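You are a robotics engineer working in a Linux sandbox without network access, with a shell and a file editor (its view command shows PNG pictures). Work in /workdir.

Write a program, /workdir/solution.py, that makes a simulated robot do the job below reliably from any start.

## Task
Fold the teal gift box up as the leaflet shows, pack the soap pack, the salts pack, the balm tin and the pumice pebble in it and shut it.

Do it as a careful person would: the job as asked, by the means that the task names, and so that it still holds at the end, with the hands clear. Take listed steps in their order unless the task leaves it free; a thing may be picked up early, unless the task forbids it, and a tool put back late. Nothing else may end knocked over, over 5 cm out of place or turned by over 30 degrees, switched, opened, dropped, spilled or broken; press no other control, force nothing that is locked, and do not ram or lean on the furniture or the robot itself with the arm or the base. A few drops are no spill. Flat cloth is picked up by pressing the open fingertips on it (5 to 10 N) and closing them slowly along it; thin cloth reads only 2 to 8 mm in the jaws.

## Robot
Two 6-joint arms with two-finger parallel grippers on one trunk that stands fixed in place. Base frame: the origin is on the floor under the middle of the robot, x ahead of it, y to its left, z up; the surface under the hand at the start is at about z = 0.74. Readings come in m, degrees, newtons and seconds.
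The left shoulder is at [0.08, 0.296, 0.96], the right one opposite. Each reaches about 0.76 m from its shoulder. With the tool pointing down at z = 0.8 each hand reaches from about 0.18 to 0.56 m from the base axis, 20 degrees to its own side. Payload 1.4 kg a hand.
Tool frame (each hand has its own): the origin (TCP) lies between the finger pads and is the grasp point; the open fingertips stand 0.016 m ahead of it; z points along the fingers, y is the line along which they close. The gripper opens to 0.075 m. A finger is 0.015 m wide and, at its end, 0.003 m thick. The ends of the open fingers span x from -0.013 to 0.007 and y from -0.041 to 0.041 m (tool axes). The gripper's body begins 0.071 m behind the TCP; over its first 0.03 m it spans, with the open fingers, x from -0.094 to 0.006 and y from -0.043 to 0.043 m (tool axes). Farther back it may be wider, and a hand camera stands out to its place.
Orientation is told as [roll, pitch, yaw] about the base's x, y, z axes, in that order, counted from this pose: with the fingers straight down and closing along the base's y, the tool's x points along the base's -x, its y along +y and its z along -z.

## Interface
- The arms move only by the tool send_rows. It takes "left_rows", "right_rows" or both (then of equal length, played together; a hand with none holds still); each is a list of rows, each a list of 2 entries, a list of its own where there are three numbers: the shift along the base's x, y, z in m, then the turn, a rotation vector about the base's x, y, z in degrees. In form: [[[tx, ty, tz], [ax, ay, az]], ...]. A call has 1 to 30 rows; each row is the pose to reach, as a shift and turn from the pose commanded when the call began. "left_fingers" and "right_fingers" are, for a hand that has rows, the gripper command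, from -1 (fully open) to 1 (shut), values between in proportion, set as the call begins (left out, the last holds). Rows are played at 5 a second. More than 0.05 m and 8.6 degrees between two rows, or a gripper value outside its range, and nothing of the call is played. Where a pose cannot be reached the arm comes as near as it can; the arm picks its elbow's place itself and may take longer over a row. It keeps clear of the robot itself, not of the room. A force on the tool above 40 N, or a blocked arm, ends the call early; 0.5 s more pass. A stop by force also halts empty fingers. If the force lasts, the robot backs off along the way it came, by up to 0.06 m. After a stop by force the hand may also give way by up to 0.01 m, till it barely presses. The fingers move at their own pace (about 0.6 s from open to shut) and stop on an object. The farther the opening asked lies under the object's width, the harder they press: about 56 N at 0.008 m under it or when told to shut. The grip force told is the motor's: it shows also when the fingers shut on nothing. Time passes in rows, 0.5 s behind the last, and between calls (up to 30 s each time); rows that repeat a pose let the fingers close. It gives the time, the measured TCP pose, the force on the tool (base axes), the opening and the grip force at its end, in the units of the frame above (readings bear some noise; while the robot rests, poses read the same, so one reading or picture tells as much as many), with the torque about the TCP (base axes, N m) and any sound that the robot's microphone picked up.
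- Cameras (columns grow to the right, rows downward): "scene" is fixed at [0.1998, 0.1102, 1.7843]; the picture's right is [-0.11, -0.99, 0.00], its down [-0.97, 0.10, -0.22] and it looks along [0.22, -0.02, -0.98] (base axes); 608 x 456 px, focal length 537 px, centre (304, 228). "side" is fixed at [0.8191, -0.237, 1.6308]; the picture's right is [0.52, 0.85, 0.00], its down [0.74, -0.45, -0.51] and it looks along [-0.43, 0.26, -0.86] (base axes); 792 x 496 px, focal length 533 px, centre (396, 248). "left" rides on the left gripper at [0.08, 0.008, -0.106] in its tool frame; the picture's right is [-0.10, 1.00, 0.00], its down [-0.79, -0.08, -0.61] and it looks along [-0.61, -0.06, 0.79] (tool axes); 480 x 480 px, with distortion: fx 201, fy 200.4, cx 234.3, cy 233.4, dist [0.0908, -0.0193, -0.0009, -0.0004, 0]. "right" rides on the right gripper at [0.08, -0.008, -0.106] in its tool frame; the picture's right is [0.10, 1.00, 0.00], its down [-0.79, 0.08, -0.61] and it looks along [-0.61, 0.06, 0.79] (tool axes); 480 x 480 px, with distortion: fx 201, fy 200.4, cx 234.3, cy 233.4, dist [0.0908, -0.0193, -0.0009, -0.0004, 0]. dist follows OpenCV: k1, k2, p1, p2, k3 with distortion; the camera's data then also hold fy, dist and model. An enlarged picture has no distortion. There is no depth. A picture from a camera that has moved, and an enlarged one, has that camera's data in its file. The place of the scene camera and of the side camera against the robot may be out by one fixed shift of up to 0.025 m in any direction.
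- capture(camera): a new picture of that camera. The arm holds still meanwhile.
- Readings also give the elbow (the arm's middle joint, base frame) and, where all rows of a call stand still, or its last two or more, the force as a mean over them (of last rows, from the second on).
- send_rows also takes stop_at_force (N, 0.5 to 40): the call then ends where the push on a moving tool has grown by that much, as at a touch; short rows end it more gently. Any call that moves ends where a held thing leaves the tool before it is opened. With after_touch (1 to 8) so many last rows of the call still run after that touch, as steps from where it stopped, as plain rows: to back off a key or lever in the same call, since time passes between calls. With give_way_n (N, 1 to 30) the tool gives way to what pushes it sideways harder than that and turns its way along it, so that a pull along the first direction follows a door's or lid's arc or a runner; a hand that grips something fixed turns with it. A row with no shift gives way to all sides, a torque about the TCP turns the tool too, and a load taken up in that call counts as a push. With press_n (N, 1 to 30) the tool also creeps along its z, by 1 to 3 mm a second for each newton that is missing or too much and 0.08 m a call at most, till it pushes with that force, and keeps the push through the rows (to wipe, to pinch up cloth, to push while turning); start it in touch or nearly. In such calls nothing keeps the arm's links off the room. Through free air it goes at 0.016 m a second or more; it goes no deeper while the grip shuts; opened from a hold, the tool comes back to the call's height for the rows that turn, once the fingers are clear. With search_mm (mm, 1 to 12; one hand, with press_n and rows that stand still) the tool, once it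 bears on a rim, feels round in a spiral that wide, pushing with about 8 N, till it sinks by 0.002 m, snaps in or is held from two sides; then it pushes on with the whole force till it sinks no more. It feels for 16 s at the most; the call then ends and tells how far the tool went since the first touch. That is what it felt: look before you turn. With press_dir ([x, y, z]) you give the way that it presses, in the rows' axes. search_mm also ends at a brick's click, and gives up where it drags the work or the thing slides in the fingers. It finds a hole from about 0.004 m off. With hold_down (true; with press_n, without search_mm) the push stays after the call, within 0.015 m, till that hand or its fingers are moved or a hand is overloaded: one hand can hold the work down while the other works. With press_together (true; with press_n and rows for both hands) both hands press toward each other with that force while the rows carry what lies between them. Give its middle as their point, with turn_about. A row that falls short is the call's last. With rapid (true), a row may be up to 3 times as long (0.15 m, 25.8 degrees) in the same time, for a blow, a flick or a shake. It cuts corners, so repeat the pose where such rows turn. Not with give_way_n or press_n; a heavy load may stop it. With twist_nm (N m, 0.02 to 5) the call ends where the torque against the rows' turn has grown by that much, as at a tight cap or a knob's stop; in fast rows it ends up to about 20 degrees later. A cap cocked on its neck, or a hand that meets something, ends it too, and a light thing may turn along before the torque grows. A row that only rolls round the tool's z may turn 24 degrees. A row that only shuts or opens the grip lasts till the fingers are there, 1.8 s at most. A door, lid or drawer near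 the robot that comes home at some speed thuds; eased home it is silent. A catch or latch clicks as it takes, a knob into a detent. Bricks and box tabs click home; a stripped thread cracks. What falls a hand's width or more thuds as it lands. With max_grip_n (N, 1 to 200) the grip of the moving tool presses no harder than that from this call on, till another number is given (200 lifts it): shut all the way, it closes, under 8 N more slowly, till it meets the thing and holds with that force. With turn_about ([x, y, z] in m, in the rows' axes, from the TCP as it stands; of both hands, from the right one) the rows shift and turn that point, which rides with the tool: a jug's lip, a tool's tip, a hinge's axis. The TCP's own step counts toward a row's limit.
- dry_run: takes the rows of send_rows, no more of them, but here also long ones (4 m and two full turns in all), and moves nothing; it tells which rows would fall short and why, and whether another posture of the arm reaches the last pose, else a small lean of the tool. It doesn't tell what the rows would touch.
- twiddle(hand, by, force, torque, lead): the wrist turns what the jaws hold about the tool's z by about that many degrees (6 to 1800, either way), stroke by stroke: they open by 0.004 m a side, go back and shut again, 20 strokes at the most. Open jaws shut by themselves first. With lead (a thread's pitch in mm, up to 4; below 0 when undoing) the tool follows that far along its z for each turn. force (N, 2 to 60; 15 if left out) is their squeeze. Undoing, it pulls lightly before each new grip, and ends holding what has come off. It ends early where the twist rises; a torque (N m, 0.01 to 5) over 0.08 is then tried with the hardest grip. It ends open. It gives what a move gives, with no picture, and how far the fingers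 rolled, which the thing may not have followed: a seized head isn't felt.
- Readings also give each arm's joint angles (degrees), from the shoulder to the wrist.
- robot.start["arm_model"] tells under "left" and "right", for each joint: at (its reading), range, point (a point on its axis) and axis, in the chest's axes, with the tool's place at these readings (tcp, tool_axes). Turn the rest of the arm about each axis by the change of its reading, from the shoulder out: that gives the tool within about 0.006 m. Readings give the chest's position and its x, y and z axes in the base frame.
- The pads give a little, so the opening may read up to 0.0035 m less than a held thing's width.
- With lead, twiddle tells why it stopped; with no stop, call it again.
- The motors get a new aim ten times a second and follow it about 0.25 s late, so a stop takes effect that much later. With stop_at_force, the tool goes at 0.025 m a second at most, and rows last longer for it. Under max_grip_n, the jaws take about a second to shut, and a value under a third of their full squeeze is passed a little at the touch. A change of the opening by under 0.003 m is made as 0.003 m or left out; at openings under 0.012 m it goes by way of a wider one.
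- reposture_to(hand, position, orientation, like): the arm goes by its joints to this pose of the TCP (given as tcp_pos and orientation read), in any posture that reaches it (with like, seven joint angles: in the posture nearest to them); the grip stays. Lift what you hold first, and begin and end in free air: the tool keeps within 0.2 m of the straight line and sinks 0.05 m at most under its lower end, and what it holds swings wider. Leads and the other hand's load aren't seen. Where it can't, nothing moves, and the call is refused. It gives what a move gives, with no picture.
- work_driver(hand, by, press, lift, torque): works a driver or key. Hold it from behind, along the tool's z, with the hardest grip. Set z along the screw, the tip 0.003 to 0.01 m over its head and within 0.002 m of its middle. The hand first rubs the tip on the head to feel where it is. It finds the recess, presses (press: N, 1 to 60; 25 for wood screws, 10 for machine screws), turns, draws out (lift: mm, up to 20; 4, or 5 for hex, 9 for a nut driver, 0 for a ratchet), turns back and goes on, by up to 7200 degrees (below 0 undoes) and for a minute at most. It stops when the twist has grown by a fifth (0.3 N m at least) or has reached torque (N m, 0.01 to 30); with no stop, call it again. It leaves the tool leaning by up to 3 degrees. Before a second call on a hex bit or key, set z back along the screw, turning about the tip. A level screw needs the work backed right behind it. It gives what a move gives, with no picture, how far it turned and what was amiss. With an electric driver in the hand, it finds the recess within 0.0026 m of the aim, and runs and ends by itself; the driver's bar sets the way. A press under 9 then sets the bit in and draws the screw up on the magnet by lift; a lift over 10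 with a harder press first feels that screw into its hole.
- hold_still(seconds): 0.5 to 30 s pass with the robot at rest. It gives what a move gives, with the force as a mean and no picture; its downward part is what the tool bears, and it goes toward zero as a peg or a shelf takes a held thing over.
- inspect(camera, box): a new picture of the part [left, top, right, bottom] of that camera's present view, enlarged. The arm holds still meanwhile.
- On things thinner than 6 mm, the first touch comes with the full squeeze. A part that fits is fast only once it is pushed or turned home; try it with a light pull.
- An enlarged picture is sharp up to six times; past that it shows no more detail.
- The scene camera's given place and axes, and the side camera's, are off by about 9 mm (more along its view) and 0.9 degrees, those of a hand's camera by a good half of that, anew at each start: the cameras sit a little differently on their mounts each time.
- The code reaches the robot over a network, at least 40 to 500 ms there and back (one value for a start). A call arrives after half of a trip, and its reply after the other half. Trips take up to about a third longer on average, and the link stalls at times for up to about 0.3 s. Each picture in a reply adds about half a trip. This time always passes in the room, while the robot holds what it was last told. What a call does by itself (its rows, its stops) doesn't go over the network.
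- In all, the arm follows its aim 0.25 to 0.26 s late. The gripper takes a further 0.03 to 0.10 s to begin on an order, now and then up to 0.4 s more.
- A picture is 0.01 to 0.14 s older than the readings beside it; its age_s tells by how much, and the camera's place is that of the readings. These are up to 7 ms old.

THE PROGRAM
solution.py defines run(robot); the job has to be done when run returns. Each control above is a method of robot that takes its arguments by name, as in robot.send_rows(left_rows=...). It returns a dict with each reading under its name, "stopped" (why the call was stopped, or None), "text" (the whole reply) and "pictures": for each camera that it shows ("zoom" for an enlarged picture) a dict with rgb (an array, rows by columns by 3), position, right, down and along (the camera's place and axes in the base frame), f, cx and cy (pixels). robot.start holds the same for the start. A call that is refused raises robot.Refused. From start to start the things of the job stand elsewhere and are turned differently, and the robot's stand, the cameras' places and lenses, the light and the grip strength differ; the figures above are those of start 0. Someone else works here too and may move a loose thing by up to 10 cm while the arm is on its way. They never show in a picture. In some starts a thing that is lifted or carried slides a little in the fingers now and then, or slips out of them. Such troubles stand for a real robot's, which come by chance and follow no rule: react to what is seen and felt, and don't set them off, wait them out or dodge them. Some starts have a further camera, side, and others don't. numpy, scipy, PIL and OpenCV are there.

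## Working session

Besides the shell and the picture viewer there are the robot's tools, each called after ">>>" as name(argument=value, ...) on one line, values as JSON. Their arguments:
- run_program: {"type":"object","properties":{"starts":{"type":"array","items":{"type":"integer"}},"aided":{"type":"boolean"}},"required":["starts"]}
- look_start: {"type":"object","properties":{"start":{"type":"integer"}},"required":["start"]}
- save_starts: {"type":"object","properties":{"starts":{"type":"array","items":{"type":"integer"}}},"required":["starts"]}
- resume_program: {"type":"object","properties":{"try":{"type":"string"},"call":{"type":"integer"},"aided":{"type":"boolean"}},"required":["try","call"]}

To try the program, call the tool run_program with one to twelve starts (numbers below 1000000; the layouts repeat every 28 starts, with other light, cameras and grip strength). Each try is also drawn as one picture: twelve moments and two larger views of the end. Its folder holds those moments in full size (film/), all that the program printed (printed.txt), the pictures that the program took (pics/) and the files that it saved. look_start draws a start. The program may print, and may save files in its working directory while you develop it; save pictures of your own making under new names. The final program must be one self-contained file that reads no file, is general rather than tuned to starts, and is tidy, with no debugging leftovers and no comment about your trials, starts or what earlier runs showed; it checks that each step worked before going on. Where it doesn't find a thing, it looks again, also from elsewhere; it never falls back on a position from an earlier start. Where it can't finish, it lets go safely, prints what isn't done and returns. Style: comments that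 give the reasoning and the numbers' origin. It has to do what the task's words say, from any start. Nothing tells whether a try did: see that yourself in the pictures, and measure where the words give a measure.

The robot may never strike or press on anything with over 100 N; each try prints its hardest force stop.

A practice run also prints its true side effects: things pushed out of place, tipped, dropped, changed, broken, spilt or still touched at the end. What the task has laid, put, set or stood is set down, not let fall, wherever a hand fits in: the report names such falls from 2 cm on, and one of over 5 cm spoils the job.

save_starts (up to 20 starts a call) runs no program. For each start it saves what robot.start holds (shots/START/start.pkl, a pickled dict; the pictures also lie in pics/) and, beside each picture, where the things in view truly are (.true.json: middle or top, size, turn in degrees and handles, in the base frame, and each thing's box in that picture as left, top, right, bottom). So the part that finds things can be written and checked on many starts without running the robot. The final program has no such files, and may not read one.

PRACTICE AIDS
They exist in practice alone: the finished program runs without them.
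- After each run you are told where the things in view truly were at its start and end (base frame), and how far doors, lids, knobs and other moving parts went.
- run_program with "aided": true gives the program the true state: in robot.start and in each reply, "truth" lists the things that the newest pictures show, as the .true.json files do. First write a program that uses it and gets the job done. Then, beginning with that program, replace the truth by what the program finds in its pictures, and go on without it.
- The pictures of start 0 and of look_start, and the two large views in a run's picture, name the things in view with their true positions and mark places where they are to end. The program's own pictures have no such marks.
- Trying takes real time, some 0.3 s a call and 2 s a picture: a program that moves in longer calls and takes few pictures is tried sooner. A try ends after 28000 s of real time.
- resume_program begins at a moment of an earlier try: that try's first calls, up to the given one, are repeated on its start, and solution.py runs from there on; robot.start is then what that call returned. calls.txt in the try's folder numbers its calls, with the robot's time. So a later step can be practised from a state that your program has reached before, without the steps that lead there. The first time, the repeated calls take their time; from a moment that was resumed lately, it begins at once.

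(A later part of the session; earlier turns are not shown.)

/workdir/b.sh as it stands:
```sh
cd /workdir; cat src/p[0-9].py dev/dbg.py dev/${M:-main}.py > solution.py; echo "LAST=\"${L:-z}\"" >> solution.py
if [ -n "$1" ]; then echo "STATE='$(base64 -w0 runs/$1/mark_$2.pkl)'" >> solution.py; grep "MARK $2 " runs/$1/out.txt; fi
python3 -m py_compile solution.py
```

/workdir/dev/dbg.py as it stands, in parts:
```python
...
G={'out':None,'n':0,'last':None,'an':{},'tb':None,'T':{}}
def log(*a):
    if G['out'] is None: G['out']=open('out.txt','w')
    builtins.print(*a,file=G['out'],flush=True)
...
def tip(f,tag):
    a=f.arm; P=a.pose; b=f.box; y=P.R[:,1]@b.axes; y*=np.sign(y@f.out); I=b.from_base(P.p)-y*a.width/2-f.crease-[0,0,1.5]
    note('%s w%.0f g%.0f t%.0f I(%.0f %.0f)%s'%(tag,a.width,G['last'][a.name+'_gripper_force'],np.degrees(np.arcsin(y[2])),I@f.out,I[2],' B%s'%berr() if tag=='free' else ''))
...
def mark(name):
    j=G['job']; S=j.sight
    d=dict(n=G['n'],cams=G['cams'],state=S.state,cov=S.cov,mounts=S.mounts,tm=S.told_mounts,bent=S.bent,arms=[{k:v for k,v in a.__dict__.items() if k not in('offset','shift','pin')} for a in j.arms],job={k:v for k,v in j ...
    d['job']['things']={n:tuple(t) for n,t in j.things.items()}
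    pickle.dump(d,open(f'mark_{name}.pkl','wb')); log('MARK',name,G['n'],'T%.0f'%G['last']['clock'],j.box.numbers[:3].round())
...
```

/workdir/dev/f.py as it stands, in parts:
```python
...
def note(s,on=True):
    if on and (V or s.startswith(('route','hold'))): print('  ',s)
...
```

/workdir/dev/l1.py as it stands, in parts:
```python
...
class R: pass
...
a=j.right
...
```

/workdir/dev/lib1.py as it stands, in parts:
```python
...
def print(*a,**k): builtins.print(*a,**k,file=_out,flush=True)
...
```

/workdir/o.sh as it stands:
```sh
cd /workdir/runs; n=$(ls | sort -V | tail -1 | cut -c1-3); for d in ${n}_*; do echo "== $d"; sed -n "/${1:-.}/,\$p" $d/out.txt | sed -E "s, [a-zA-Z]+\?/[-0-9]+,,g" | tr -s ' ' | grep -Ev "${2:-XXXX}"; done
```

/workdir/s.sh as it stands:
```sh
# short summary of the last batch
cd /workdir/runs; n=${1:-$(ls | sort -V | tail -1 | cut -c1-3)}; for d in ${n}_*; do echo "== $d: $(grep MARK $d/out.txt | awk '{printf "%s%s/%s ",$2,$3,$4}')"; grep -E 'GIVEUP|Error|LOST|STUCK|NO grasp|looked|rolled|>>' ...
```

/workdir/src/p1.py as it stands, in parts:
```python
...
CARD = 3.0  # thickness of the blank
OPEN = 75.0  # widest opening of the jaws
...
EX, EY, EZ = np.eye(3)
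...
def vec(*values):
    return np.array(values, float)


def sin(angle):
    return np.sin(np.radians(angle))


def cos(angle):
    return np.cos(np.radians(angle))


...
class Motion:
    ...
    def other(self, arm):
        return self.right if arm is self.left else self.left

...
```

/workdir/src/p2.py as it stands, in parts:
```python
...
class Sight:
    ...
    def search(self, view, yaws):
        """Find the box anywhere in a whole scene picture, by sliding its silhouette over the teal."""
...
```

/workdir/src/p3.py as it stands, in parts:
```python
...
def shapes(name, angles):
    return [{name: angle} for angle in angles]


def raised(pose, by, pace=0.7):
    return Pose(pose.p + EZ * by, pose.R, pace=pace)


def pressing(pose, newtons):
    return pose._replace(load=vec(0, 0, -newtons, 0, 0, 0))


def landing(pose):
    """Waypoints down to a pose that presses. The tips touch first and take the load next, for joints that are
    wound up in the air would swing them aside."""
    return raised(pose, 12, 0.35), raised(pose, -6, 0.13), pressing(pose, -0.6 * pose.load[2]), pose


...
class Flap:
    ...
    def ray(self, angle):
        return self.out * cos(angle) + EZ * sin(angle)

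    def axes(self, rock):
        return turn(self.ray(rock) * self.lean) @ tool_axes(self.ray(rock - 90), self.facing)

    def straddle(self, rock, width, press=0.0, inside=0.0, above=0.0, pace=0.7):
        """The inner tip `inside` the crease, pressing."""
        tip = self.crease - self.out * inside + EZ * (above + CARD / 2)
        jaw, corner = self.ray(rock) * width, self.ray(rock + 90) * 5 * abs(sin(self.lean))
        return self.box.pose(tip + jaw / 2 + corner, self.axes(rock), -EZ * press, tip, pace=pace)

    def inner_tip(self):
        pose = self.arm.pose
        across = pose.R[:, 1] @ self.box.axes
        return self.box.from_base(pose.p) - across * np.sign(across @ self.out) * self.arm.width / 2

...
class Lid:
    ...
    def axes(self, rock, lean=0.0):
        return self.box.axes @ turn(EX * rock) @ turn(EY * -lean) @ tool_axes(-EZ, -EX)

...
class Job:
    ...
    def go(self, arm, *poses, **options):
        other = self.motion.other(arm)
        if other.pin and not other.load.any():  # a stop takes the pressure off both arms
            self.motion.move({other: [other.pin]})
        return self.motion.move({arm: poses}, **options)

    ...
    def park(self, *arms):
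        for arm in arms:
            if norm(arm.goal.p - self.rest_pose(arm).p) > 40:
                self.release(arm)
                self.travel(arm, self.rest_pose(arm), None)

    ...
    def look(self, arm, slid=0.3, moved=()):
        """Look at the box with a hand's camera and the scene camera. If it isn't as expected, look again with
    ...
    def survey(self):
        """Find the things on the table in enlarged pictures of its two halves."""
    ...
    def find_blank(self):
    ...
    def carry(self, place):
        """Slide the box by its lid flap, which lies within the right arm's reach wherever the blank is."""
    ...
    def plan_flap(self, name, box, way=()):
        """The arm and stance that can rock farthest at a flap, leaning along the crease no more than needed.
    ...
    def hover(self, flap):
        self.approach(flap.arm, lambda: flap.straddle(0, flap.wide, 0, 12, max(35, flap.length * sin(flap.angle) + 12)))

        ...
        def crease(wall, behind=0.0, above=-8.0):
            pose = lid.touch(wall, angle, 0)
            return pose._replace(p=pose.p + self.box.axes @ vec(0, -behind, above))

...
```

```bash
cd /workdir && cat > p.sh <<'E'
# p.sh rundir from-call to-call
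awk -v a=$2 -v b=$3 '{n=($1==">>")?$2:($1=="MARK"?$3:$1); if (n+0>0) c=n+0; if (c>=a && c<=b) print}' /workdir/runs/$1/out.txt | sed -E "s, [a-zA-Z]+\?/[-0-9]+,,g" | tr -s ' ' | grep -Ev "${4:-XXXX}" | cut -c1-${W:-150}
E
chmod +x p.sh; ./p.sh 080_start3 377 470; echo; ./p.sh 080_start24 323 410
```

```text
MARK h 377 T819 [402. 62. -13.]
378 flap far wing right c[ 97. -220.] f[ 0. -1.] lean 0 0..60 fs89/90
382 down w65 g0 t-5 I(-18 1) ffe90/90
383 pinch -4.7 slid 12 w45 g9 t2 I(-6 -1) fW6/-0
384 rock w28 g0 t21 I(-7 -0) 
390 down w66 g0 t-3 I(-19 -1) 
391 pinch -3.0 slid 2 w56 g8 t2 I(-17 -2) fW7/2
392 rock w28 g0 t21 I(-17 -1) 
398 down w66 g0 t-4 I(-17 -0) 
399 pinch -4.3 slid 12 w42 g11 t2 I(-5 -2) fW6/1
400 rock w27 g0 t21 I(-5 -1) 
406 down w67 g0 t-2 I(-19 -1) fW6/6 nbe90/89
407 pinch -1.5 slid 0 w56 g7 t3 I(-18 -1) fW11/6
408 rock w28 g0 t53 I(-5 -2) fW22/6
414 down w67 g0 t-2 I(-18 -1) fW22/21 nbe90/88
415 pinch -1.5 slid 1 w53 g5 t-2 I(-16 -1) fW22/21
416 rock w26 g0 t53 I(-8 -0) fW22/21
422 down w66 g0 t-2 I(-18 -1) 
423 pinch -1.5 slid -0 w55 g5 t-3 I(-18 -1) 
 >> 424 row 15 (right): lost
424 rock w24 g0 t54 I(-6 3) fW23/21
429 down w66 g0 t-2 I(-20 -1) bw6/4
430 pinch -1.5 slid 1 w55 g4 t-2 I(-19 -1) 
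431 rock w37 g6 t54 I(-12 -1) fW63/22
436 flap far wing right c[ 97. -220.] f[ 0. -1.] lean 0 0..34 bw6/5 fW31/30
442 up w15 g6 t1 I(4 13) fW58/30 nbe90/89
443 grasp w2 g52 t-0 I(-2 19) fW90/30
444 over w2 g52 t34 I(-14 14) fW125/30
449 free B[-8 1 0] bw8/9 fW65/65
458 flat w15 g0 t35 I(-39 0) fW156/64
463 flattened B[-8 2 0] bw8/8 fW94/95
MARK i 463 T991 [401. 81. -26.]
GIVEUP the box is out of reach

MARK h 323 T822 [394. 116. 2.]
324 flap far wing right c[ 97. -220.] f[-0. 1.] lean 0 0..60 fs89/90
328 down w66 g0 t-4 I(-21 1) ffe90/90
329 pinch -4.7 slid 15 w44 g15 t3 I(-5 -1) fW7/0
330 rock w27 g0 t22 I(-7 -2) fW8/0
336 down w66 g0 t-1 I(-17 -2) lf41/42 fW8/10
337 pinch -1.5 slid -2 w56 g6 t4 I(-18 -3) fW13/10
 >> 338 row 14 (right): lost
338 rock w30 g0 t55 I(-5 4) fW28/10
342 flap far wing right c[ 97. -220.] f[ 0. -1.] lean 0 0..34 bw6/1 fW28/27
 >> 349 row 5 (right): lost
349 up w14 g10 t2 I(7 14) bw6/5 fW58/26
350 weak 50 r p[ 99 -220 24] e[2 0 5] w4.6 g9 F[11 5 -2] B[ 0 -1 0] fW82/26
351 weak 200 r p[ 98 -220 24] e[1 0 5] w4.6 g10 F[9 4 0] B[ 0 -1 0] 
352 grasp w2 g48 t-0 I(-2 21) fW90/26
353 over w2 g48 t33 I(-16 15) fW123/26
358 free B[4 2 0] bw8/8 fW65/64
367 flat w14 g0 t34 I(-43 -2) bw8/7 fW159/65 nfe90/90
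372 flattened B[5 2 0] bw8/8 lf41/40 fW92/94
MARK i 372 T937 [400. 127. -8.]
372 flap lid flap right c[ 0. -312.6] f[-1. 0.] lean 0 0..45 
 >> 378 row 3 (right): 40 N 
378 up w27 g0 t-1 I(-3 7) bw8/7 lf45/41
379 grasp w2 g54 t0 I(2 13) lf89/41
381 carried [409.5 47.9 -1.2] to [406 50 0] B[2 0 1] iw100/90 lf89/89 fW92/95
385 free B[5 1 0] lf50/49 fW92/93 nfe90/90 nbe89/85
385 flap lid flap right c[ -40. -312.6] f[-1. 0.] lean 0 0..60 
391 up w15 g1 t-1 I(-5 6) lf69/51
392 grasp w2 g54 t-1 I(-3 19) iw100/90 lf85/51
396 free B[5 1 1] lf50/50 nfe90/90
396 flap lid flap right c[ -40. -312.6] f[-1. 0.] lean 0 0..60 
402 up w12 g2 t-1 I(-4 6) bw7/6 lf72/51
403 grasp w2 g54 t-1 I(-3 20) lf86/51
407 free B[5 1 1] bw8/6 lf50/50
GIVEUP no arm can work at the near wing
```

```bash
cd /workdir && cat > dev/strokes.py <<'E'
import sys,re,glob
for d in sorted(sum([glob.glob(f'/workdir/runs/{n}_*') for n in sys.argv[1:]],[])):
    print('==',d[-12:]); cur={}; name=None; line=''
    for l in open(d+'/out.txt'):
        for k,t,e in re.findall(r' ([a-zA-Z]+)([-0-9?]+)/([-0-9]+)',l): cur[k]=(t,e)
        m=re.match(r'\d+ flap (\w+ \w+) (\w+) .*lean (.*?\.\.\d+)',l)
        if m: name=m[1]; ab={'far wing':'fW','near wing':'nW'}.get(name,''.join(w[0] for w in name.split())); head=f'{name} {m[2][0]} {m[3]}'
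        w=l.split()
        if len(w)>1 and name and w[1] in('down','pinch','rock') and 'I(' in l:
            if head: print(head); head=None
            I=re.search(r'I\((.*?)\)',l)[1]; a=cur.get(ab,('0','0'))
            if w[1]=='down':
                if line: print(line)
                line=f' {w[0]} {a[0]}/{a[1]} {w[4]} ({I})'
            elif w[1]=='pinch': line+=f' |{w[2]} s{w[4]} {w[5]} {w[7]} a{a[0]}'
            else: print(line+f' |{w[2]} {w[4]} a{a[0]}'); line=''
E
python3 dev/strokes.py 080
```

```text
== s/080_start1
far side l 0 0..60
 20 0/0 t-5 (-18 2) |-4.7 s12 w50 t2 a4
 27 4/-0 t-4 (-16 -2) |-4.1 s7 w55 t2 a4 |w53 t22 a29
 35 8/9 t-2 (-19 -4) |-1.5 s6 w56 t4 a16 |w44 t52 a64
near side l 0 0..50
 62 0/0 t-4 (-19 2) |-4.7 s5 w63 t1 a5 |w43 t22 a8
 70 8/9 t-2 (-20 -0) |-1.5 s1 w68 t4 a16 |w50 t47 a72
lid flap r 0 0..60
 116 0/0 t-3 (-14 0) |-4.7 s-0 w52 t1 a4 |w38 t21 a4
 124 4/-0 t-4 (-13 -0) |-5.9 s5 w48 t0 a4 |w42 t22 a29
 132 10/10 t-1 (-14 -2) |-1.5 s-2 w54 t4 a18 |w36 t54 a67
inner wall l -6 0..60
 227 0/0 t-4 (-19 1) |-4.7 s5 w57 t2 a3 |w47 t52 a41
 235 18/23 t-2 (-19 -0) |-1.5 s-0 w63 t-2 a18 |w37 t54 a70
far wing r 0 0..60
 411 0/0 t-5 (-18 -2) |-4.7 s6 w51 t1 a5 |w30 t20 a5
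 419 5/0 t-4 (-19 -2) |-3.7 s5 w53 t2 a7 |w31 t21 a7
 427 7/2 t-4 (-18 -3) |-3.8 s2 w54 t2 a7 |w28 t21 a7
 435 7/2 t-5 (-18 -1) |-5.3 s12 w42 t1 a7
 442 1/3 t-4 (-20 -2) |-3.5 s11 w45 t3 a8 |w30 t22 a2
 450 2/3 t-3 (-19 -4) |-2.4 s7 w47 t3 a10 |w40 t24 a32
 458 12/15 t-2 (-18 -3) |-1.5 s-1 w55 t4 a20 |w35 t53 a69
near wing r 6 0..40
 509 0/0 t-4 (-18 2) |-4.7 s6 w52 t2 a5 |w37 t22 a5
 517 5/-0 t-4 (-17 2) |-4.5 s11 w49 t3 a5 |w36 t23 a5
 525 5/-0 t-2 (-18 0) |-3.3 s3 w58 t4 a9 |w28 t22 a7
 533 7/6 t-2 (-18 -1) |-2.0 s10 w48 t6 a17 |w27 t38 a8
 541 8/8 t-1 (-18 -1) |-1.5 s7 w51 t6 a18 |w39 t40 a56
== /080_start24
lid flap r 6 0..40
 20 0/0 t-4 (-16 1) |-4.7 s13 w44 t3 a7 |w41 t23 a30
 28 10/10 t-1 (-15 -2) |-1.5 s7 w47 t5 a17 |w36 t39 a51
far side l -6 0..60
 54 0/0 t-4 (-19 -3) |-4.7 s10 w56 t2 a5 |w37 t21 a2
 62 2/2 t-3 (-19 -6) |-3.3 s8 w58 t3 a8 |w55 t23 a34
 70 11/11 t-2 (-21 -8) |-1.5 s2 w62 t5 a21 |w41 t55 a66
near side l 6 -10..40
 112 0/0 t-8 (-9 -6) |-10.0 s4 w61 t-8 a0 |w46 t40 a50
inner wall l -12 0..55
 231 0/0 t-4 (-18 -1) |-4.7 s10 w53 t2 a2 |w42 t54 a54
far wing r 0 0..60
 328 0/0 t-4 (-21 1) |-4.7 s15 w44 t3 a7 |w27 t22 a8
 336 8/10 t-1 (-17 -2) |-1.5 s-2 w56 t4 a13 |w30 t55 a28
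== s/080_start3
lid flap r 0 0..55
 20 0/0 t-4 (-17 1) |-4.7 s16 w42 t3 a6
 27 6/0 t-3 (-18 -0) |-3.0 s2 w59 t3 a8 |w50 t24 a38
 35 15/15 t-2 (-19 -1) |-1.5 s2 w57 t4 a25 |w34 t54 a76
far side l -6 0..60
 59 0/0 t-4 (-19 2) |-4.7 s10 w57 t3 a5 |w38 t22 a5
 67 5/-0 t-4 (-19 2) |-4.3 s11 w54 t3 a5 |w35 t22 a5
 75 5/-0 t-3 (-20 -0) |-3.7 s6 w60 t3 a5 |w35 t22 a5
 83 5/-0 t-2 (-18 -0) |-3.0 s2 w65 t3 a8 |w38 t22 a8
 91 8/2 t-3 (-19 1) |-4.1 s6 w61 t2 a7 |w50 t23 a9
 99 9/9 t-2 (-21 -2) |-1.5 s-0 w65 t4 a18 |w46 t52 a67
near side r -12 0..45
 139 0/0 t-4 (-18 -2) |-4.7 s-1 w68 t1 a6 |w50 t21 a6
 147 7/9 t-1 (-19 -2) |-1.5 s0 w67 t4 a15 |w44 t45 a55
inner wall l -12 0..55
 280 0/0 t-3 (-16 3) |-4.7 s6 w56 t2 a0 |w34 t53 a17
 287 17/18 t-2 (-21 -0) |-1.5 s12 w49 t-1 a18 |w38 t54 a73
far wing r 0 0..60
 382 0/0 t-5 (-18 1) |-4.7 s12 w45 t2 a6 |w28 t21 a6
 390 6/-0 t-3 (-19 -1) |-3.0 s2 w56 t2 a7 |w28 t21 a7
 398 7/2 t-4 (-17 -0) |-4.3 s12 w42 t2 a6 |w27 t21 a6
 406 6/6 t-2 (-19 -1) |-1.5 s0 w56 t3 a11 |w28 t53 a22
 414 22/21 t-2 (-18 -1) |-1.5 s1 w53 t-2 a22 |w26 t53 a22
 422 22/21 t-2 (-18 -1) |-1.5 s-0 w55 t-3 a22 |w24 t54 a23
 429 23/21 t-2 (-20 -1) |-1.5 s1 w55 t-2 a23 |w37 t54 a63
== s/080_start9
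lid flap r 12 0..60
 20 0/0 t-3 (-12 -2) |-4.7 s2 w49 t2 a4 |w29 t22 a4
 28 4/-0 t-3 (-11 -3) |-6.1 s6 w44 t1 a4 |w43 t21 a27
 36 8/8 t-2 (-14 -4) |-1.9 s1 w52 t4 a15 |w36 t54 a66
far side l -12 0..55
 60 0/0 t-5 (-22 3) |-4.7 s16 w51 t3 a6
 67 6/-0 t-4 (-22 -0) |-3.8 s9 w58 t3 a6 |w53 t23 a31
 75 10/10 t-2 (-22 -3) |-1.5 s-0 w62 t4 a18 |w47 t50 a66
near side l 0 0..40
 100 0/0 t-4 (-18 -0) |-4.7 s8 w58 t2 a9 |w56 t23 a32
 108 11/13 t-1 (-18 0) |-1.5 s-0 w67 t4 a19 |w49 t38 a58
inner wall l -12 0..55
 211 0/0 t-4 (-16 2) |-4.7 s7 w54 t2 a2 |w42 t54 a54
far wing r 0 0..60
 307 0/0 t-4 (-17 -3) |-4.7 s7 w51 t2 a7 |w28 t21 a7
 315 7/0 t-4 (-18 -5) |-3.9 s9 w45 t2 a7 |w29 t22 a7
 323 7/2 t-4 (-19 -6) |-3.5 s8 w45 t3 a8 |w28 t21 a3
 331 3/2 t-3 (-20 -6) |-2.6 s8 w44 t3 a10 |w36 t52 a58
near wing r 0 0..50
 369 0/0 t-4 (-17 -1) |-4.7 s4 w54 t2 a6 |w44 t22 a9
 377 9/11 t-1 (-18 -0) |-1.5 s8 w50 t6 a18 |w35 t50 a63
```

```bash
cd /workdir && cp src/p3.py bak/p3_080.py && grep -n "INSIDE\|\.wide" src/p3.py | cut -c1-60 | wc -l && cat > dev/s1.py <<'E'
# stroke experiment
CFG=dict(H=3,P=22,G=13,sweep=4.5,fine=True)
def bite(self, flap, press):
    arm = flap.arm
    first = flap.dip or min(flap.level + flap.angle / 2, -1.5)
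    span = flap.length * cos(flap.angle - first); d=OPEN-flap.length-7
    if not self.go(arm, *landing(flap.straddle(first, OPEN, press, d)), width=OPEN): return None
    landed = flap.inner_tip()
    sunk = np.clip(landed[2] - CARD, -8, 4)
    tip(flap, "down")
    rocks = np.full(6, first) if flap.dip else np.linspace(first, first + CFG['sweep'], 12)
    if not self.go(arm, *[flap.straddle(rock, span + d, press, d) for rock in rocks], width=span + 2, squeeze=5): return None
    slid = (flap.inner_tip() - landed) @ flap.out
    tip(flap, "pinch %.1f slid %.0f" % (first, slid))
    if not flap.dip and flap.angle < 4: flap.level += np.interp(slid, (2, 5, 9, 13), (-1.2, 0, 0, 1.2))
    return (rocks[-1], sunk) if arm.width > span + 3 else None
def stroke(self, flap, press):
    press=CFG['P']
    arm, hold = flap.arm, self.bite(flap, press)
    low, high = flap.angle - 12, flap.angle + 9
    if hold:
        first, sunk = hold
        span = flap.length * cos(flap.angle - first); d=arm.width-span
        def pose(rock):
            t = flap.crease - flap.out * d + EZ * (sunk + CARD / 2); r=first+rock
            return flap.box.pose(t + flap.ray(r)*(span+d)/2 + flap.ray(r + 90) * 5 * abs(sin(flap.lean)), flap.axes(r), -EZ * press-flap.out*CFG['H'], t)
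        def brief():
            y=arm.pose.R[:,1]@self.box.axes; y*=np.sign(y@flap.out)
            return 't%.0f a%s w%.0f g%.0f'%(np.degrees(np.arcsin(y[2])),'%.0f'%G['an'][flap.name] if flap.name in G['an'] else '?',arm.width,arm.squeeze)
        out=[brief()]
        self.go(arm,pose(0),pose(0),width=span-12,squeeze=CFG['G']); out.append(brief())
        for rock in (3,6,9,13,19):
            if arm.width<span-9 or not self.go(arm,pose(rock-1.5),pose(rock)): break
            out.append(brief())
        log('FINE',' | '.join(out))
        tip(flap, "rock")
        high = max(high + 3, 0.75 * 22 * (arm.width > span - 9))
    if arm.load.any(): self.go(arm, pressing(arm.goal, 3))
    self.go(arm, raised(arm.goal, 0), width=OPEN, wait=1)
    self.go(arm, raised(arm.goal, 20))
    return np.arange(max(low, 0), high + 1, 3)
def test(j,name):
    flap = j.plan_flap(name, j.box)[1]
    if flap is None: return log('no plan',name)
    j.park(j.motion.other(flap.arm)); j.hover(flap)
    note("flap %s %s c%s f%s lean %d %d..%d" % (flap.name, flap.arm.name, flap.crease[:2], flap.facing[:2], flap.lean, flap.dip, flap.last))
    ob=Job.bite; Job.bite=bite
    for k in range(4):
        j.look(flap.arm, 5, [shapes(flap.name, stroke(j,flap,0))])
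        if flap.angle>6: break
    Job.bite=ob
def main(j):
    j.find_blank(); j.survey()
    test(j,'lid flap'); j.carry(vec(406,50,0)); j.done='a'; mark('a')
    for n in('far wing','near wing','far side','near side'): test(j,n)
E
M=s1 ./b.sh
```

```text
9
```

>>> run_program(starts=[1,3,9,22], aided=true)

```text
start 1: the program ran to its end; ended at 212 s after 137 calls; force stops 0; side effects: none; picture: runs/081_start1/film.png
truly, at the start (base frame, m): teal gift box middle [0.384, 0.113, 0.741], turned -164.0 degrees; soap pack middle [0.346, 0.401, 0.751], turned 178.0 degrees; teal gift box inside top [0.385, 0.111, 0.743], turned -164.0 degrees; salts pack middle [0.466, -0.288, 0.751], turned 3.0 degrees; balm tin middle [0.368, -0.315, 0.75], turned -84.0 degrees; pumice pebble middle [0.448, 0.451, 0.751], turned -122.0 degrees; teal gift box right back ear middle [0.295, -0.033, 0.741], turned to 0.0 degrees (shut 90.0, open 0.0); teal gift box right lid wing middle [0.336, -0.14, 0.741], turned to 0.0 degrees (shut 90.0, open 0.0); teal gift box wall top middle [0.345, 0.25, 0.741], turned to -0.0 degrees (shut 90.0, open 0.0); teal gift box front wall middle [0.353, 0.224, 0.741], turned to -0.0 degrees (shut 90.0, open 0.0); teal gift box inner wall middle [0.338, 0.276, 0.741], turned to 0.0 degrees (shut 90.0, open 0.0); teal gift box right front ear middle [0.232, 0.191, 0.741], turned to -0.0 degrees (shut 90.0, open 0.0); teal gift box right side middle [0.263, 0.078, 0.741], turned to 0.0 degrees (shut 90.0, open 0.0); teal gift box back wall middle [0.416, 0.001, 0.741], turned to -0.0 degrees (shut 90.0, open 0.0); teal gift box left front ear middle [0.473, 0.26, 0.741], turned to -0.0 degrees (shut 90.0, open 0.0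); teal gift box lid middle [0.446, -0.105, 0.741], turned to 0.0 degrees (shut 90.0, open 0.0)
truly, at the end (base frame, m): teal gift box middle [0.401, 0.052, 0.742], turned 178.0 degrees; soap pack middle [0.346, 0.401, 0.751], turned 178.0 degrees; teal gift box inside top [0.401, 0.051, 0.743], turned 178.0 degrees; salts pack middle [0.467, -0.306, 0.751], turned -1.0 degrees; balm tin middle [0.368, -0.315, 0.75], turned -84.0 degrees; pumice pebble middle [0.448, 0.451, 0.751], turned -122.0 degrees; teal gift box right side middle [0.275, 0.056, 0.744], turned to 6.0 degrees (shut 90.0, open 0.0); teal gift box right front ear middle [0.279, 0.174, 0.744], turned to 0.0 degrees (shut 90.0, open 0.0); teal gift box front wall middle [0.404, 0.168, 0.742], turned to 0.0 degrees (shut 90.0, open 0.0); teal gift box wall top middle [0.405, 0.196, 0.742], turned to 0.0 degrees (shut 90.0, open 0.0); teal gift box right back ear middle [0.272, -0.059, 0.744], turned to 0.0 degrees (shut 90.0, open 0.0); teal gift box inner wall middle [0.406, 0.222, 0.742], turned to 0.0 degrees (shut 90.0, open 0.0); teal gift box back wall middle [0.397, -0.063, 0.742], turned to -0.0 degrees (shut 90.0, open 0.0); teal gift box left side middle [0.526, 0.049, 0.744], turned to 6.3 degrees (shut 90.0, open 0.0); teal gift box left front ear middle [0.53, 0.166, 0.744], turned to 0.0 degrees (shut 90.0, open 0.0); teal gift box right lid wing middle [0.279, -0.173, 0.746], turned to 13.3 degrees (shut 90.0, open 0.0)
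truly, parts that move: teal gift box right back ear turns from 90 (shut) to 0 (open) degrees: 0 at the start, 0 to 0 on the way, 0 at the end; teal gift box right lid wing turns from 90 (shut) to 0 (open) degrees: 0 at the start, 0 to 34.9 on the way, 13.3 at the end; teal gift box wall top turns from 90 (shut) to 0 (open) degrees: -0 at the start, -0 to -0 on the way, 0 at the end; teal gift box front wall turns from 90 (shut) to 0 (open) degrees: -0 at the start, -0 to -0 on the way, 0 at the end; teal gift box inner wall turns from 90 (shut) to 0 (open) degrees: 0 at the start, 0 to 0 on the way, 0 at the end; teal gift box right front ear turns from 90 (shut) to 0 (open) degrees: -0 at the start, -0 to -0 on the way, 0 at the end; teal gift box right side turns from 90 (shut) to 0 (open) degrees: 0 at the start, 0 to 22.9 on the way, 6 at the end; teal gift box back wall turns from 90 (shut) to 0 (open) degrees: -0 at the start, -0.1 to 1 on the way, -0 at the end

start 3: the program ran to its end; ended at 231 s after 149 calls; force stops 0; side effects: none; picture: runs/081_start3/film.png
truly, at the start (base frame, m): teal gift box middle [0.45, 0.032, 0.741], turned 160.0 degrees; soap pack middle [0.411, 0.302, 0.751], turned -107.0 degrees; teal gift box inside top [0.449, 0.031, 0.743], turned 160.0 degrees; salts pack middle [0.565, -0.362, 0.751], turned -66.0 degrees; balm tin middle [0.365, -0.398, 0.75], turned 103.0 degrees; pumice pebble middle [0.524, 0.317, 0.751], turned 170.0 degrees; teal gift box right side middle [0.332, 0.075, 0.741], turned to 0.0 degrees (shut 90.0, open 0.0); teal gift box right front ear middle [0.372, 0.186, 0.741], turned to -0.0 degrees (shut 90.0, open 0.0); teal gift box right lid wing middle [0.262, -0.144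, 0.741], turned to 0.0 degrees (shut 90.0, open 0.0); teal gift box lid middle [0.372, -0.18, 0.741], turned to 0.0 degrees (shut 90.0, open 0.0); teal gift box right back ear middle [0.292, -0.033, 0.741], turned to 0.0 degrees (shut 90.0, open 0.0); teal gift box lid flap middle [0.336, -0.28, 0.741], turned to 0.0 degrees (shut 90.0, open 0.0); teal gift box back wall middle [0.41, -0.076, 0.741], turned to -0.0 degrees (shut 90.0, open 0.0); teal gift box front wall middle [0.49, 0.141, 0.741], turned to -0.0 degrees (shut 90.0, open 0.0); teal gift box wall top middle [0.499, 0.167, 0.741], turned to -0.0 degrees (shut 90.0, open 0.0); teal gift box inner wall middle [0.508, 0.192, 0.741], turned to 0.0 degrees (shut 90.0, open 0.0)
truly, at the end (base frame, m): teal gift box middle [0.393, 0.059, 0.742], turned 180.0 degrees; soap pack middle [0.411, 0.302, 0.751], turned -107.0 degrees; teal gift box inside top [0.393, 0.057, 0.743], turned 180.0 degrees; salts pack middle [0.565, -0.362, 0.751], turned -66.0 degrees; balm tin middle [0.365, -0.398, 0.75], turned 103.0 degrees; pumice pebble middle [0.524, 0.317, 0.751], turned 170.0 degrees; teal gift box right side middle [0.268, 0.06, 0.746], turned to 10.2 degrees (shut 90.0, open 0.0); teal gift box right back ear middle [0.268, -0.056, 0.746], turned to 0.0 degrees (shut 90.0, open 0.0); teal gift box right front ear middle [0.269, 0.177, 0.746], turned to 0.0 degrees (shut 90.0, open 0.0); teal gift box back wall middle [0.393, -0.057, 0.742], turned to 0.0 degrees (shut 90.0, open 0.0); teal gift box front wall middle [0.394, 0.175, 0.742], turned to 0.0 degrees (shut 90.0, open 0.0); teal gift box wall top middle [0.394, 0.202, 0.742], turned to 0.0 degrees (shut 90.0, open 0.0); teal gift box inner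 wall middle [0.394, 0.229, 0.742], turned to 0.0 degrees (shut 90.0, open 0.0); teal gift box right lid wing middle [0.277, -0.17, 0.742], turned to 0.0 degrees (shut 90.0, open 0.0); teal gift box left side middle [0.518, 0.059, 0.747], turned to 12.2 degrees (shut 90.0, open 0.0); teal gift box lid middle [0.392, -0.167, 0.742], turned to -0.0 degrees (shut 90.0, open 0.0)
truly, parts that move: teal gift box right side turns from 90 (shut) to 0 (open) degrees: 0 at the start, 0 to 26 on the way, 10.2 at the end; teal gift box right front ear turns from 90 (shut) to 0 (open) degrees: -0 at the start, -0 to -0 on the way, 0 at the end; teal gift box right lid wing turns from 90 (shut) to 0 (open) degrees: 0 at the start, 0 to 0 on the way, 0 at the end; teal gift box lid turns from 90 (shut) to 0 (open) degrees: 0 at the start, -0.1 to 2.5 on the way, -0 at the end; teal gift box right back ear turns from 90 (shut) to 0 (open) degrees: 0 at the start, 0 to 0 on the way, 0 at the end; teal gift box lid flap turns from 90 (shut) to 0 (open) degrees: 0 at the start, 0 to 87.2 on the way, 48.3 at the end; teal gift box back wall turns from 90 (shut) to 0 (open) degrees: -0 at the start, -0.1 to 0.5 on the way, 0 at the end; teal gift box front wall turns from 90 (shut) to 0 (open) degrees: -0 at the start, -0 to -0 on the way, 0 at the end

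start 9: the program ran to its end; ended at 210 s after 144 calls; force stops 0; side effects: none; picture: runs/081_start9/film.png
truly, at the start (base frame, m): teal gift box middle [0.494, 0.104, 0.741], turned -171.0 degrees; soap pack middle [0.357, 0.398, 0.751], turned -63.0 degrees; teal gift box inside top [0.494, 0.103, 0.743], turned -171.0 degrees; salts pack middle [0.543, -0.38, 0.751], turned -123.0 degrees; balm tin middle [0.4, -0.339, 0.75], turned 57.0 degrees; pumice pebble middle [0.58, 0.391, 0.751], turned -110.0 degrees; teal gift box right front ear middle [0.351, 0.2, 0.741], turned to -0.0 degrees (shut 90.0, open 0.0); teal gift box right back ear middle [0.389, -0.03, 0.741], turned to 0.0 degrees (shut 90.0, open 0.0); teal gift box right lid wing middle [0.417, -0.141, 0.741], turned to 0.0 degrees (shut 90.0, open 0.0); teal gift box right side middle [0.37, 0.084, 0.741], turned to 0.0 degrees (shut 90.0, open 0.0); teal gift box front wall middle [0.475, 0.219, 0.741], turned to -0.0 degrees (shut 90.0, open 0.0); teal gift box wall top middle [0.471, 0.246, 0.741], turned to -0.0 degrees (shut 90.0, open 0.0); teal gift box inner wall middle [0.467, 0.272, 0.741], turned to 0.0 degrees (shut 90.0, open 0.0); teal gift box back wall middle [0.513, -0.01, 0.741], turned to -0.0 degrees (shut 90.0, open 0.0); teal gift box lid middle [0.531, -0.119, 0.741], turned to 0.0 degrees (shut 90.0, open 0.0); teal gift box left front ear middle [0.599, 0.24, 0.741], turned to -0.0 degrees (shut 90.0, open 0.0)
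truly, at the end (base frame, m): teal gift box middle [0.403, 0.057, 0.742], turned -180.0 degrees; soap pack middle [0.357, 0.398, 0.751], turned -63.0 degrees; teal gift box inside top [0.403, 0.055, 0.743], turned -180.0 degrees; salts pack middle [0.543, -0.38, 0.751], turned -123.0 degrees; balm tin middle [0.4, -0.339, 0.75], turned 57.0 degrees; pumice pebble middle [0.58, 0.391, 0.751], turned -110.0 degrees; teal gift box right side middle [0.277, 0.056, 0.746], turned to 10.0 degrees (shut 90.0, open 0.0); teal gift box right back ear middle [0.278, -0.059, 0.746], turned to -0.0 degrees (shut 90.0, open 0.0); teal gift box back wall middle [0.403, -0.059, 0.742], turned to 0.0 degrees (shut 90.0, open 0.0); teal gift box right front ear middle [0.277, 0.174, 0.746], turned to -0.0 degrees (shut 90.0, open 0.0); teal gift box right lid wing middle [0.288, -0.173, 0.742], turned to 0.8 degrees (shut 90.0, open 0.0); teal gift box front wall middle [0.402, 0.173, 0.742], turned to 0.0 degrees (shut 90.0, open 0.0); teal gift box lid middle [0.404, -0.169, 0.742], turned to -0.0 degrees (shut 90.0, open 0.0); teal gift box wall top middle [0.402, 0.2, 0.742], turned to -0.0 degrees (shut 90.0, open 0.0); teal gift box left side middle [0.528, 0.057, 0.746], turned to 9.6 degrees (shut 90.0, open 0.0); teal gift box inner wall middle [0.402, 0.227, 0.742], turned to -0.0 degrees (shut 90.0, open 0.0)
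truly, parts that move: teal gift box right front ear turns from 90 (shut) to 0 (open) degrees: -0 at the start, -0 to -0 on the way, -0 at the end; teal gift box right back ear turns from 90 (shut) to 0 (open) degrees: 0 at the start, 0 to 0 on the way, -0 at the end; teal gift box right lid wing turns from 90 (shut) to 0 (open) degrees: 0 at the start, 0 to 0.8 on the way, 0.8 at the end; teal gift box right side turns from 90 (shut) to 0 (open) degrees: 0 at the start, 0 to 26.5 on the way, 10 at the end; teal gift box front wall turns from 90 (shut) to 0 (open) degrees: -0 at the start, -0 to 0.1 on the way, 0 at the end; teal gift box wall top turns from 90 (shut) to 0 (open) degrees: -0 at the start, -0 to -0 on the way, -0 at the end; teal gift box inner wall turns from 90 (shut) to 0 (open) degrees: 0 at the start, 0 to 0 on the way, -0 at the end; teal gift box back wall turns from 90 (shut) to 0 (open) degrees: -0 at the start, -0.1 to -0 on the way, 0 at the end

start 22: the program ran to its end; ended at 213 s after 138 calls; force stops 0; side effects: none; picture: runs/081_start22/film.png
truly, at the start (base frame, m): teal gift box middle [0.43, 0.069, 0.741], turned -173.0 degrees; soap pack middle [0.377, 0.339, 0.751], turned -71.0 degrees; teal gift box inside top [0.43, 0.067, 0.743], turned -173.0 degrees; salts pack middle [0.491, -0.369, 0.751], turned -45.0 degrees; balm tin middle [0.377, -0.358, 0.75], turned -64.0 degrees; pumice pebble middle [0.473, 0.397, 0.751], turned 128.0 degrees; teal gift box right front ear middle [0.29, 0.169, 0.741], turned to -0.0 degrees (shut 90.0, open 0.0); teal gift box right side middle [0.305, 0.053, 0.741], turned to 0.0 degrees (shut 90.0, open 0.0); teal gift box front wall middle [0.415, 0.184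, 0.741], turned to -0.0 degrees (shut 90.0, open 0.0); teal gift box wall top middle [0.411, 0.211, 0.741], turned to -0.0 degrees (shut 90.0, open 0.0); teal gift box right back ear middle [0.32, -0.061, 0.741], turned to 0.0 degrees (shut 90.0, open 0.0); teal gift box inner wall middle [0.408, 0.238, 0.741], turned to 0.0 degrees (shut 90.0, open 0.0); teal gift box right lid wing middle [0.344, -0.173, 0.741], turned to 0.0 degrees (shut 90.0, open 0.0); teal gift box back wall middle [0.445, -0.046, 0.741], turned to -0.0 degrees (shut 90.0, open 0.0); teal gift box left front ear middle [0.539, 0.202, 0.741], turned to -0.0 degrees (shut 90.0, open 0.0); teal gift box lid middle [0.459, -0.155, 0.741], turned to 0.0 degrees (shut 90.0, open 0.0)
truly, at the end (base frame, m): teal gift box middle [0.4, 0.051, 0.742], turned 179.0 degrees; soap pack middle [0.377, 0.339, 0.751], turned -71.0 degrees; teal gift box inside top [0.4, 0.049, 0.743], turned 179.0 degrees; salts pack middle [0.491, -0.369, 0.751], turned -45.0 degrees; balm tin middle [0.377, -0.358, 0.75], turned -64.0 degrees; pumice pebble middle [0.473, 0.397, 0.751], turned 128.0 degrees; teal gift box left front ear middle [0.528, 0.165, 0.745], turned to 0.0 degrees (shut 90.0, open 0.0); teal gift box left side middle [0.525, 0.048, 0.745], turned to 9.5 degrees (shut 90.0, open 0.0); teal gift box front wall middle [0.403, 0.167, 0.742], turned to 0.2 degrees (shut 90.0, open 0.0); teal gift box wall top middle [0.403, 0.194, 0.742], turned to -0.0 degrees (shut 90.0, open 0.0); teal gift box inner wall middle [0.404, 0.221, 0.742], turned to -0.0 degrees (shut 90.0, open 0.0); teal gift box left back ear middle [0.522, -0.067, 0.745], turned to 0.0 degrees (shut 90.0, open 0.0); teal gift box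 back wall middle [0.397, -0.065, 0.742], turned to -0.0 degrees (shut 90.0, open 0.0); teal gift box right front ear middle [0.277, 0.172, 0.742], turned to 0.0 degrees (shut 90.0, open 0.0); teal gift box right side middle [0.274, 0.054, 0.742], turned to 1.2 degrees (shut 90.0, open 0.0); gift box leaflet middle [0.796, 0.033, 0.873], turned -91.0 degrees
truly, parts that move: teal gift box right front ear turns from 90 (shut) to 0 (open) degrees: -0 at the start, -0 to -0 on the way, 0 at the end; teal gift box right side turns from 90 (shut) to 0 (open) degrees: 0 at the start, 0 to 1.3 on the way, 1.2 at the end; teal gift box front wall turns from 90 (shut) to 0 (open) degrees: -0 at the start, -0 to 0.2 on the way, 0.2 at the end; teal gift box wall top turns from 90 (shut) to 0 (open) degrees: -0 at the start, -0 to -0 on the way, -0 at the end; teal gift box right back ear turns from 90 (shut) to 0 (open) degrees: 0 at the start, 0 to 0 on the way, 0 at the end; teal gift box inner wall turns from 90 (shut) to 0 (open) degrees: 0 at the start, 0 to 0 on the way, -0 at the end; teal gift box right lid wing turns from 90 (shut) to 0 (open) degrees: 0 at the start, 0 to 1.7 on the way, 1.4 at the end; teal gift box back wall turns from 90 (shut) to 0 (open) degrees: -0 at the start, -0.3 to -0 on the way, -0 at the end
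```

```bash
cd /workdir && cat > f.sh <<'E'
cd /workdir; ./o.sh | grep -E '^==|FINE| flap |pinch|>>|GIVEUP|Error|no plan' | grep -v lost | sed -E 's/ c\[.*\] lean/ lean/; s/(\.\.[0-9]+) .*/\1/; s/^[0-9]+ pinch (\S+) slid (\S+) .*/P\1 s\2/' | awk '/^P/{p=$0;next} /^FINE/{print p,substr($0,5);next} {print}'
E
chmod +x f.sh; ./f.sh
```

```text
== 081_start1
19 flap lid flap right lean 0 0..60
P-4.7 s3  t-0 a3 w60 g7 | t-0 a4 w60 g15 | t2 a7 w60 g14 | t4 a11 w59 g12 | t7 a16 w59 g11 | t11 a22 w58 g8 | t17 a31 w57 g10
32 flap lid flap right lean 0 0..60
60 flap far wing right lean 0 0..60
P-4.7 s13  t1 a7 w58 g10 | t-1 a5 w56 g12 | t2 a9 w56 g10 | t5 a14 w56 g9 | t8 a18 w56 g8 | t12 a24 w55 g12 | t17 a10 w41 g0
77 flap near wing right lean 0 0..40
P-4.7 s7  t1 a3 w55 g6 | t-0 a2 w50 g13 | t3 a6 w50 g12 | t5 a9 w50 g11 | t9 a13 w49 g10 | t12 a2 w36 g0 | t16 a2 w29 g0
P-2.9 s3  t2 a7 w59 g5 | t1 a6 w59 g13 | t4 a10 w59 g12 | t7 a15 w58 g11 | t10 a19 w58 g8 | t14 a25 w57 g12 | t20 a35 w56 g12
107 flap far side left lean 0 0..60
P-4.7 s10  t0 a3 w56 g7 | t-2 a2 w56 g14 | t1 a6 w56 g14 | t4 a9 w56 g13 | t7 a12 w56 g12 | t10 a17 w55 g11 | t16 a24 w55 g8
124 flap near side left lean 0 0..40
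P-4.7 s7  t1 a3 w55 g6 | t-1 a2 w55 g15 | t2 a4 w55 g14 | t5 a8 w54 g14 | t7 a11 w54 g13 | t11 a16 w54 g11 | t17 a23 w54 g14
== 081_start22
19 flap lid flap right lean 0 0..60
P-4.7 s6  t-0 a3 w62 g6 | t-1 a3 w62 g14 | t1 a6 w61 g14 | t5 a11 w61 g12 | t7 a16 w61 g11 | t11 a21 w60 g8 | t17 a31 w59 g10
32 flap lid flap right lean 0 0..60
62 flap far wing right lean 0 0..60
P-4.7 s10  t1 a6 w59 g6 | t-1 a4 w59 g15 | t2 a8 w59 g13 | t5 a13 w59 g12 | t6 a0 w41 g0 | t9 a0 w28 g0
P-3.9 s13  t2 a7 w56 g10 | t-1 a4 w54 g9 | t3 a9 w53 g15 | t5 a12 w53 g13 | t7 a0 w32 g0 | t10 a0 w29 g0
P-2.8 s4  t2 a7 w66 g4 | t1 a5 w66 g15 | t3 a0 w62 g0 | t4 a0 w39 g0 | t6 a0 w29 g0
P-3.0 s4  t1 a7 w66 g6 | t0 a7 w66 g15 | t4 a12 w66 g13 | t5 a0 w45 g0 | t6 a0 w29 g0
no plan near wing
112 flap far side left lean -6 0..60
P-4.7 s10  t1 a4 w56 g7 | t-1 a2 w55 g9 | t2 a6 w55 g9 | t5 a10 w55 g8 | t8 a13 w54 g10 | t12 a18 w53 g8 | t16 a3 w35 g0
P-2.6 s2  t2 a7 w62 g8 | t1 a6 w61 g10 | t4 a10 w61 g8 | t7 a14 w60 g10 | t10 a18 w60 g9 | t14 a23 w58 g9 | t20 a10 w45 g0
no plan near side
== 081_start3
19 flap lid flap right lean 0 0..55
P-4.7 s5  t1 a5 w62 g5 | t1 a5 w60 g8 | t3 a9 w60 g16 | t6 a13 w60 g14 | t8 a17 w60 g12 | t12 a24 w59 g9 | t18 a33 w57 g11
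32 flap lid flap right lean 0 0..55
58 flap far wing right lean 0 0..60
P-4.7 s12  t1 a5 w54 g9 | t-2 a2 w54 g10 | t1 a6 w54 g8 | t4 a11 w54 g15 | t7 a15 w54 g15 | t10 a0 w33 g0 | t14 a0 w26 g0
P-3.4 s4  t2 a6 w60 g6 | t-1 a3 w60 g16 | t3 a9 w60 g15 | t3 a0 w28 g0
P-3.8 s8  t1 a5 w56 g9 | t-1 a3 w56 g9 | t2 a8 w56 g8 | t4 a0 w36 g0 | t5 a0 w26 g0
P-3.8 s7  t1 a4 w56 g8 | t-1 a1 w56 g9 | t1 a1 w41 g0 | t3 a1 w28 g0
no plan near wing
106 flap far side left lean -6 0..60
P-4.7 s12  t1 a4 w59 g8 | t-1 a2 w58 g10 | t2 a7 w58 g9 | t5 a10 w58 g8 | t8 a14 w56 g10 | t12 a18 w56 g8 | t16 a3 w37 g0
P-2.0 s1  t2 a9 w68 g8 | t2 a8 w66 g10 | t5 a11 w66 g8 | t8 a16 w65 g10 | t10 a20 w64 g8 | t14 a25 w63 g9 | t20 a33 w61 g8
136 flap near side left lean -6 -10..30
P-10.0 s4  t-9 a3 w62 g12 | t-10 a2 w62 g11 | t-8 a4 w62 g11 | t-5 a8 w62 g11 | t-2 a13 w62 g10 | t2 a18 w61 g15 | t8 a26 w60 g11
== 081_start9
19 flap lid flap right lean 12 0..60
P-4.7 s3  t0 a3 w55 g8 | t-0 a2 w55 g8 | t2 a6 w53 g12 | t4 a9 w53 g12 | t7 a13 w53 g10 | t11 a18 w53 g8 | t17 a26 w50 g9
32 flap lid flap right lean 6 0..55
60 flap far wing right lean 0 0..60
P-4.7 s10  t1 a6 w58 g12 | t-1 a4 w58 g13 | t2 a8 w58 g12 | t5 a13 w58 g9 | t7 a1 w43 g0 | t9 a1 w29 g0
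P-3.8 s9  t2 a7 w54 g12 | t-1 a4 w54 g12 | t3 a9 w54 g10 | t5 a13 w54 g9 | t8 a17 w54 g17 | t12 a23 w53 g14 | t17 a31 w52 g9
no plan near wing
89 flap far side left lean -12 0..55
P-4.7 s15  t1 a4 w55 g9 | t-1 a2 w55 g9 | t2 a6 w55 g8 | t5 a10 w53 g14 | t8 a13 w53 g12 | t11 a17 w52 g12 | t16 a3 w35 g0
P-2.2 s1  t2 a9 w67 g7 | t1 a9 w66 g12 | t4 a13 w66 g11 | t7 a17 w65 g9 | t9 a4 w50 g0 | t11 a4 w36 g0
P-3.0 s3  t2 a10 w62 g9 | t-0 a8 w62 g9 | t3 a12 w62 g8 | t6 a16 w61 g13 | t8 a16 w61 g11 | t12 a21 w60 g9 | t18 a29 w59 g10
131 flap near side left lean 0 -10..30
P-10.0 s-1  t-10 a1 w65 g5 | t-10 a1 w65 g12 | t-8 a3 w65 g12 | t-5 a7 w64 g11 | t-2 a11 w64 g10 | t2 a17 w64 g12 | t8 a26 w63 g9
```

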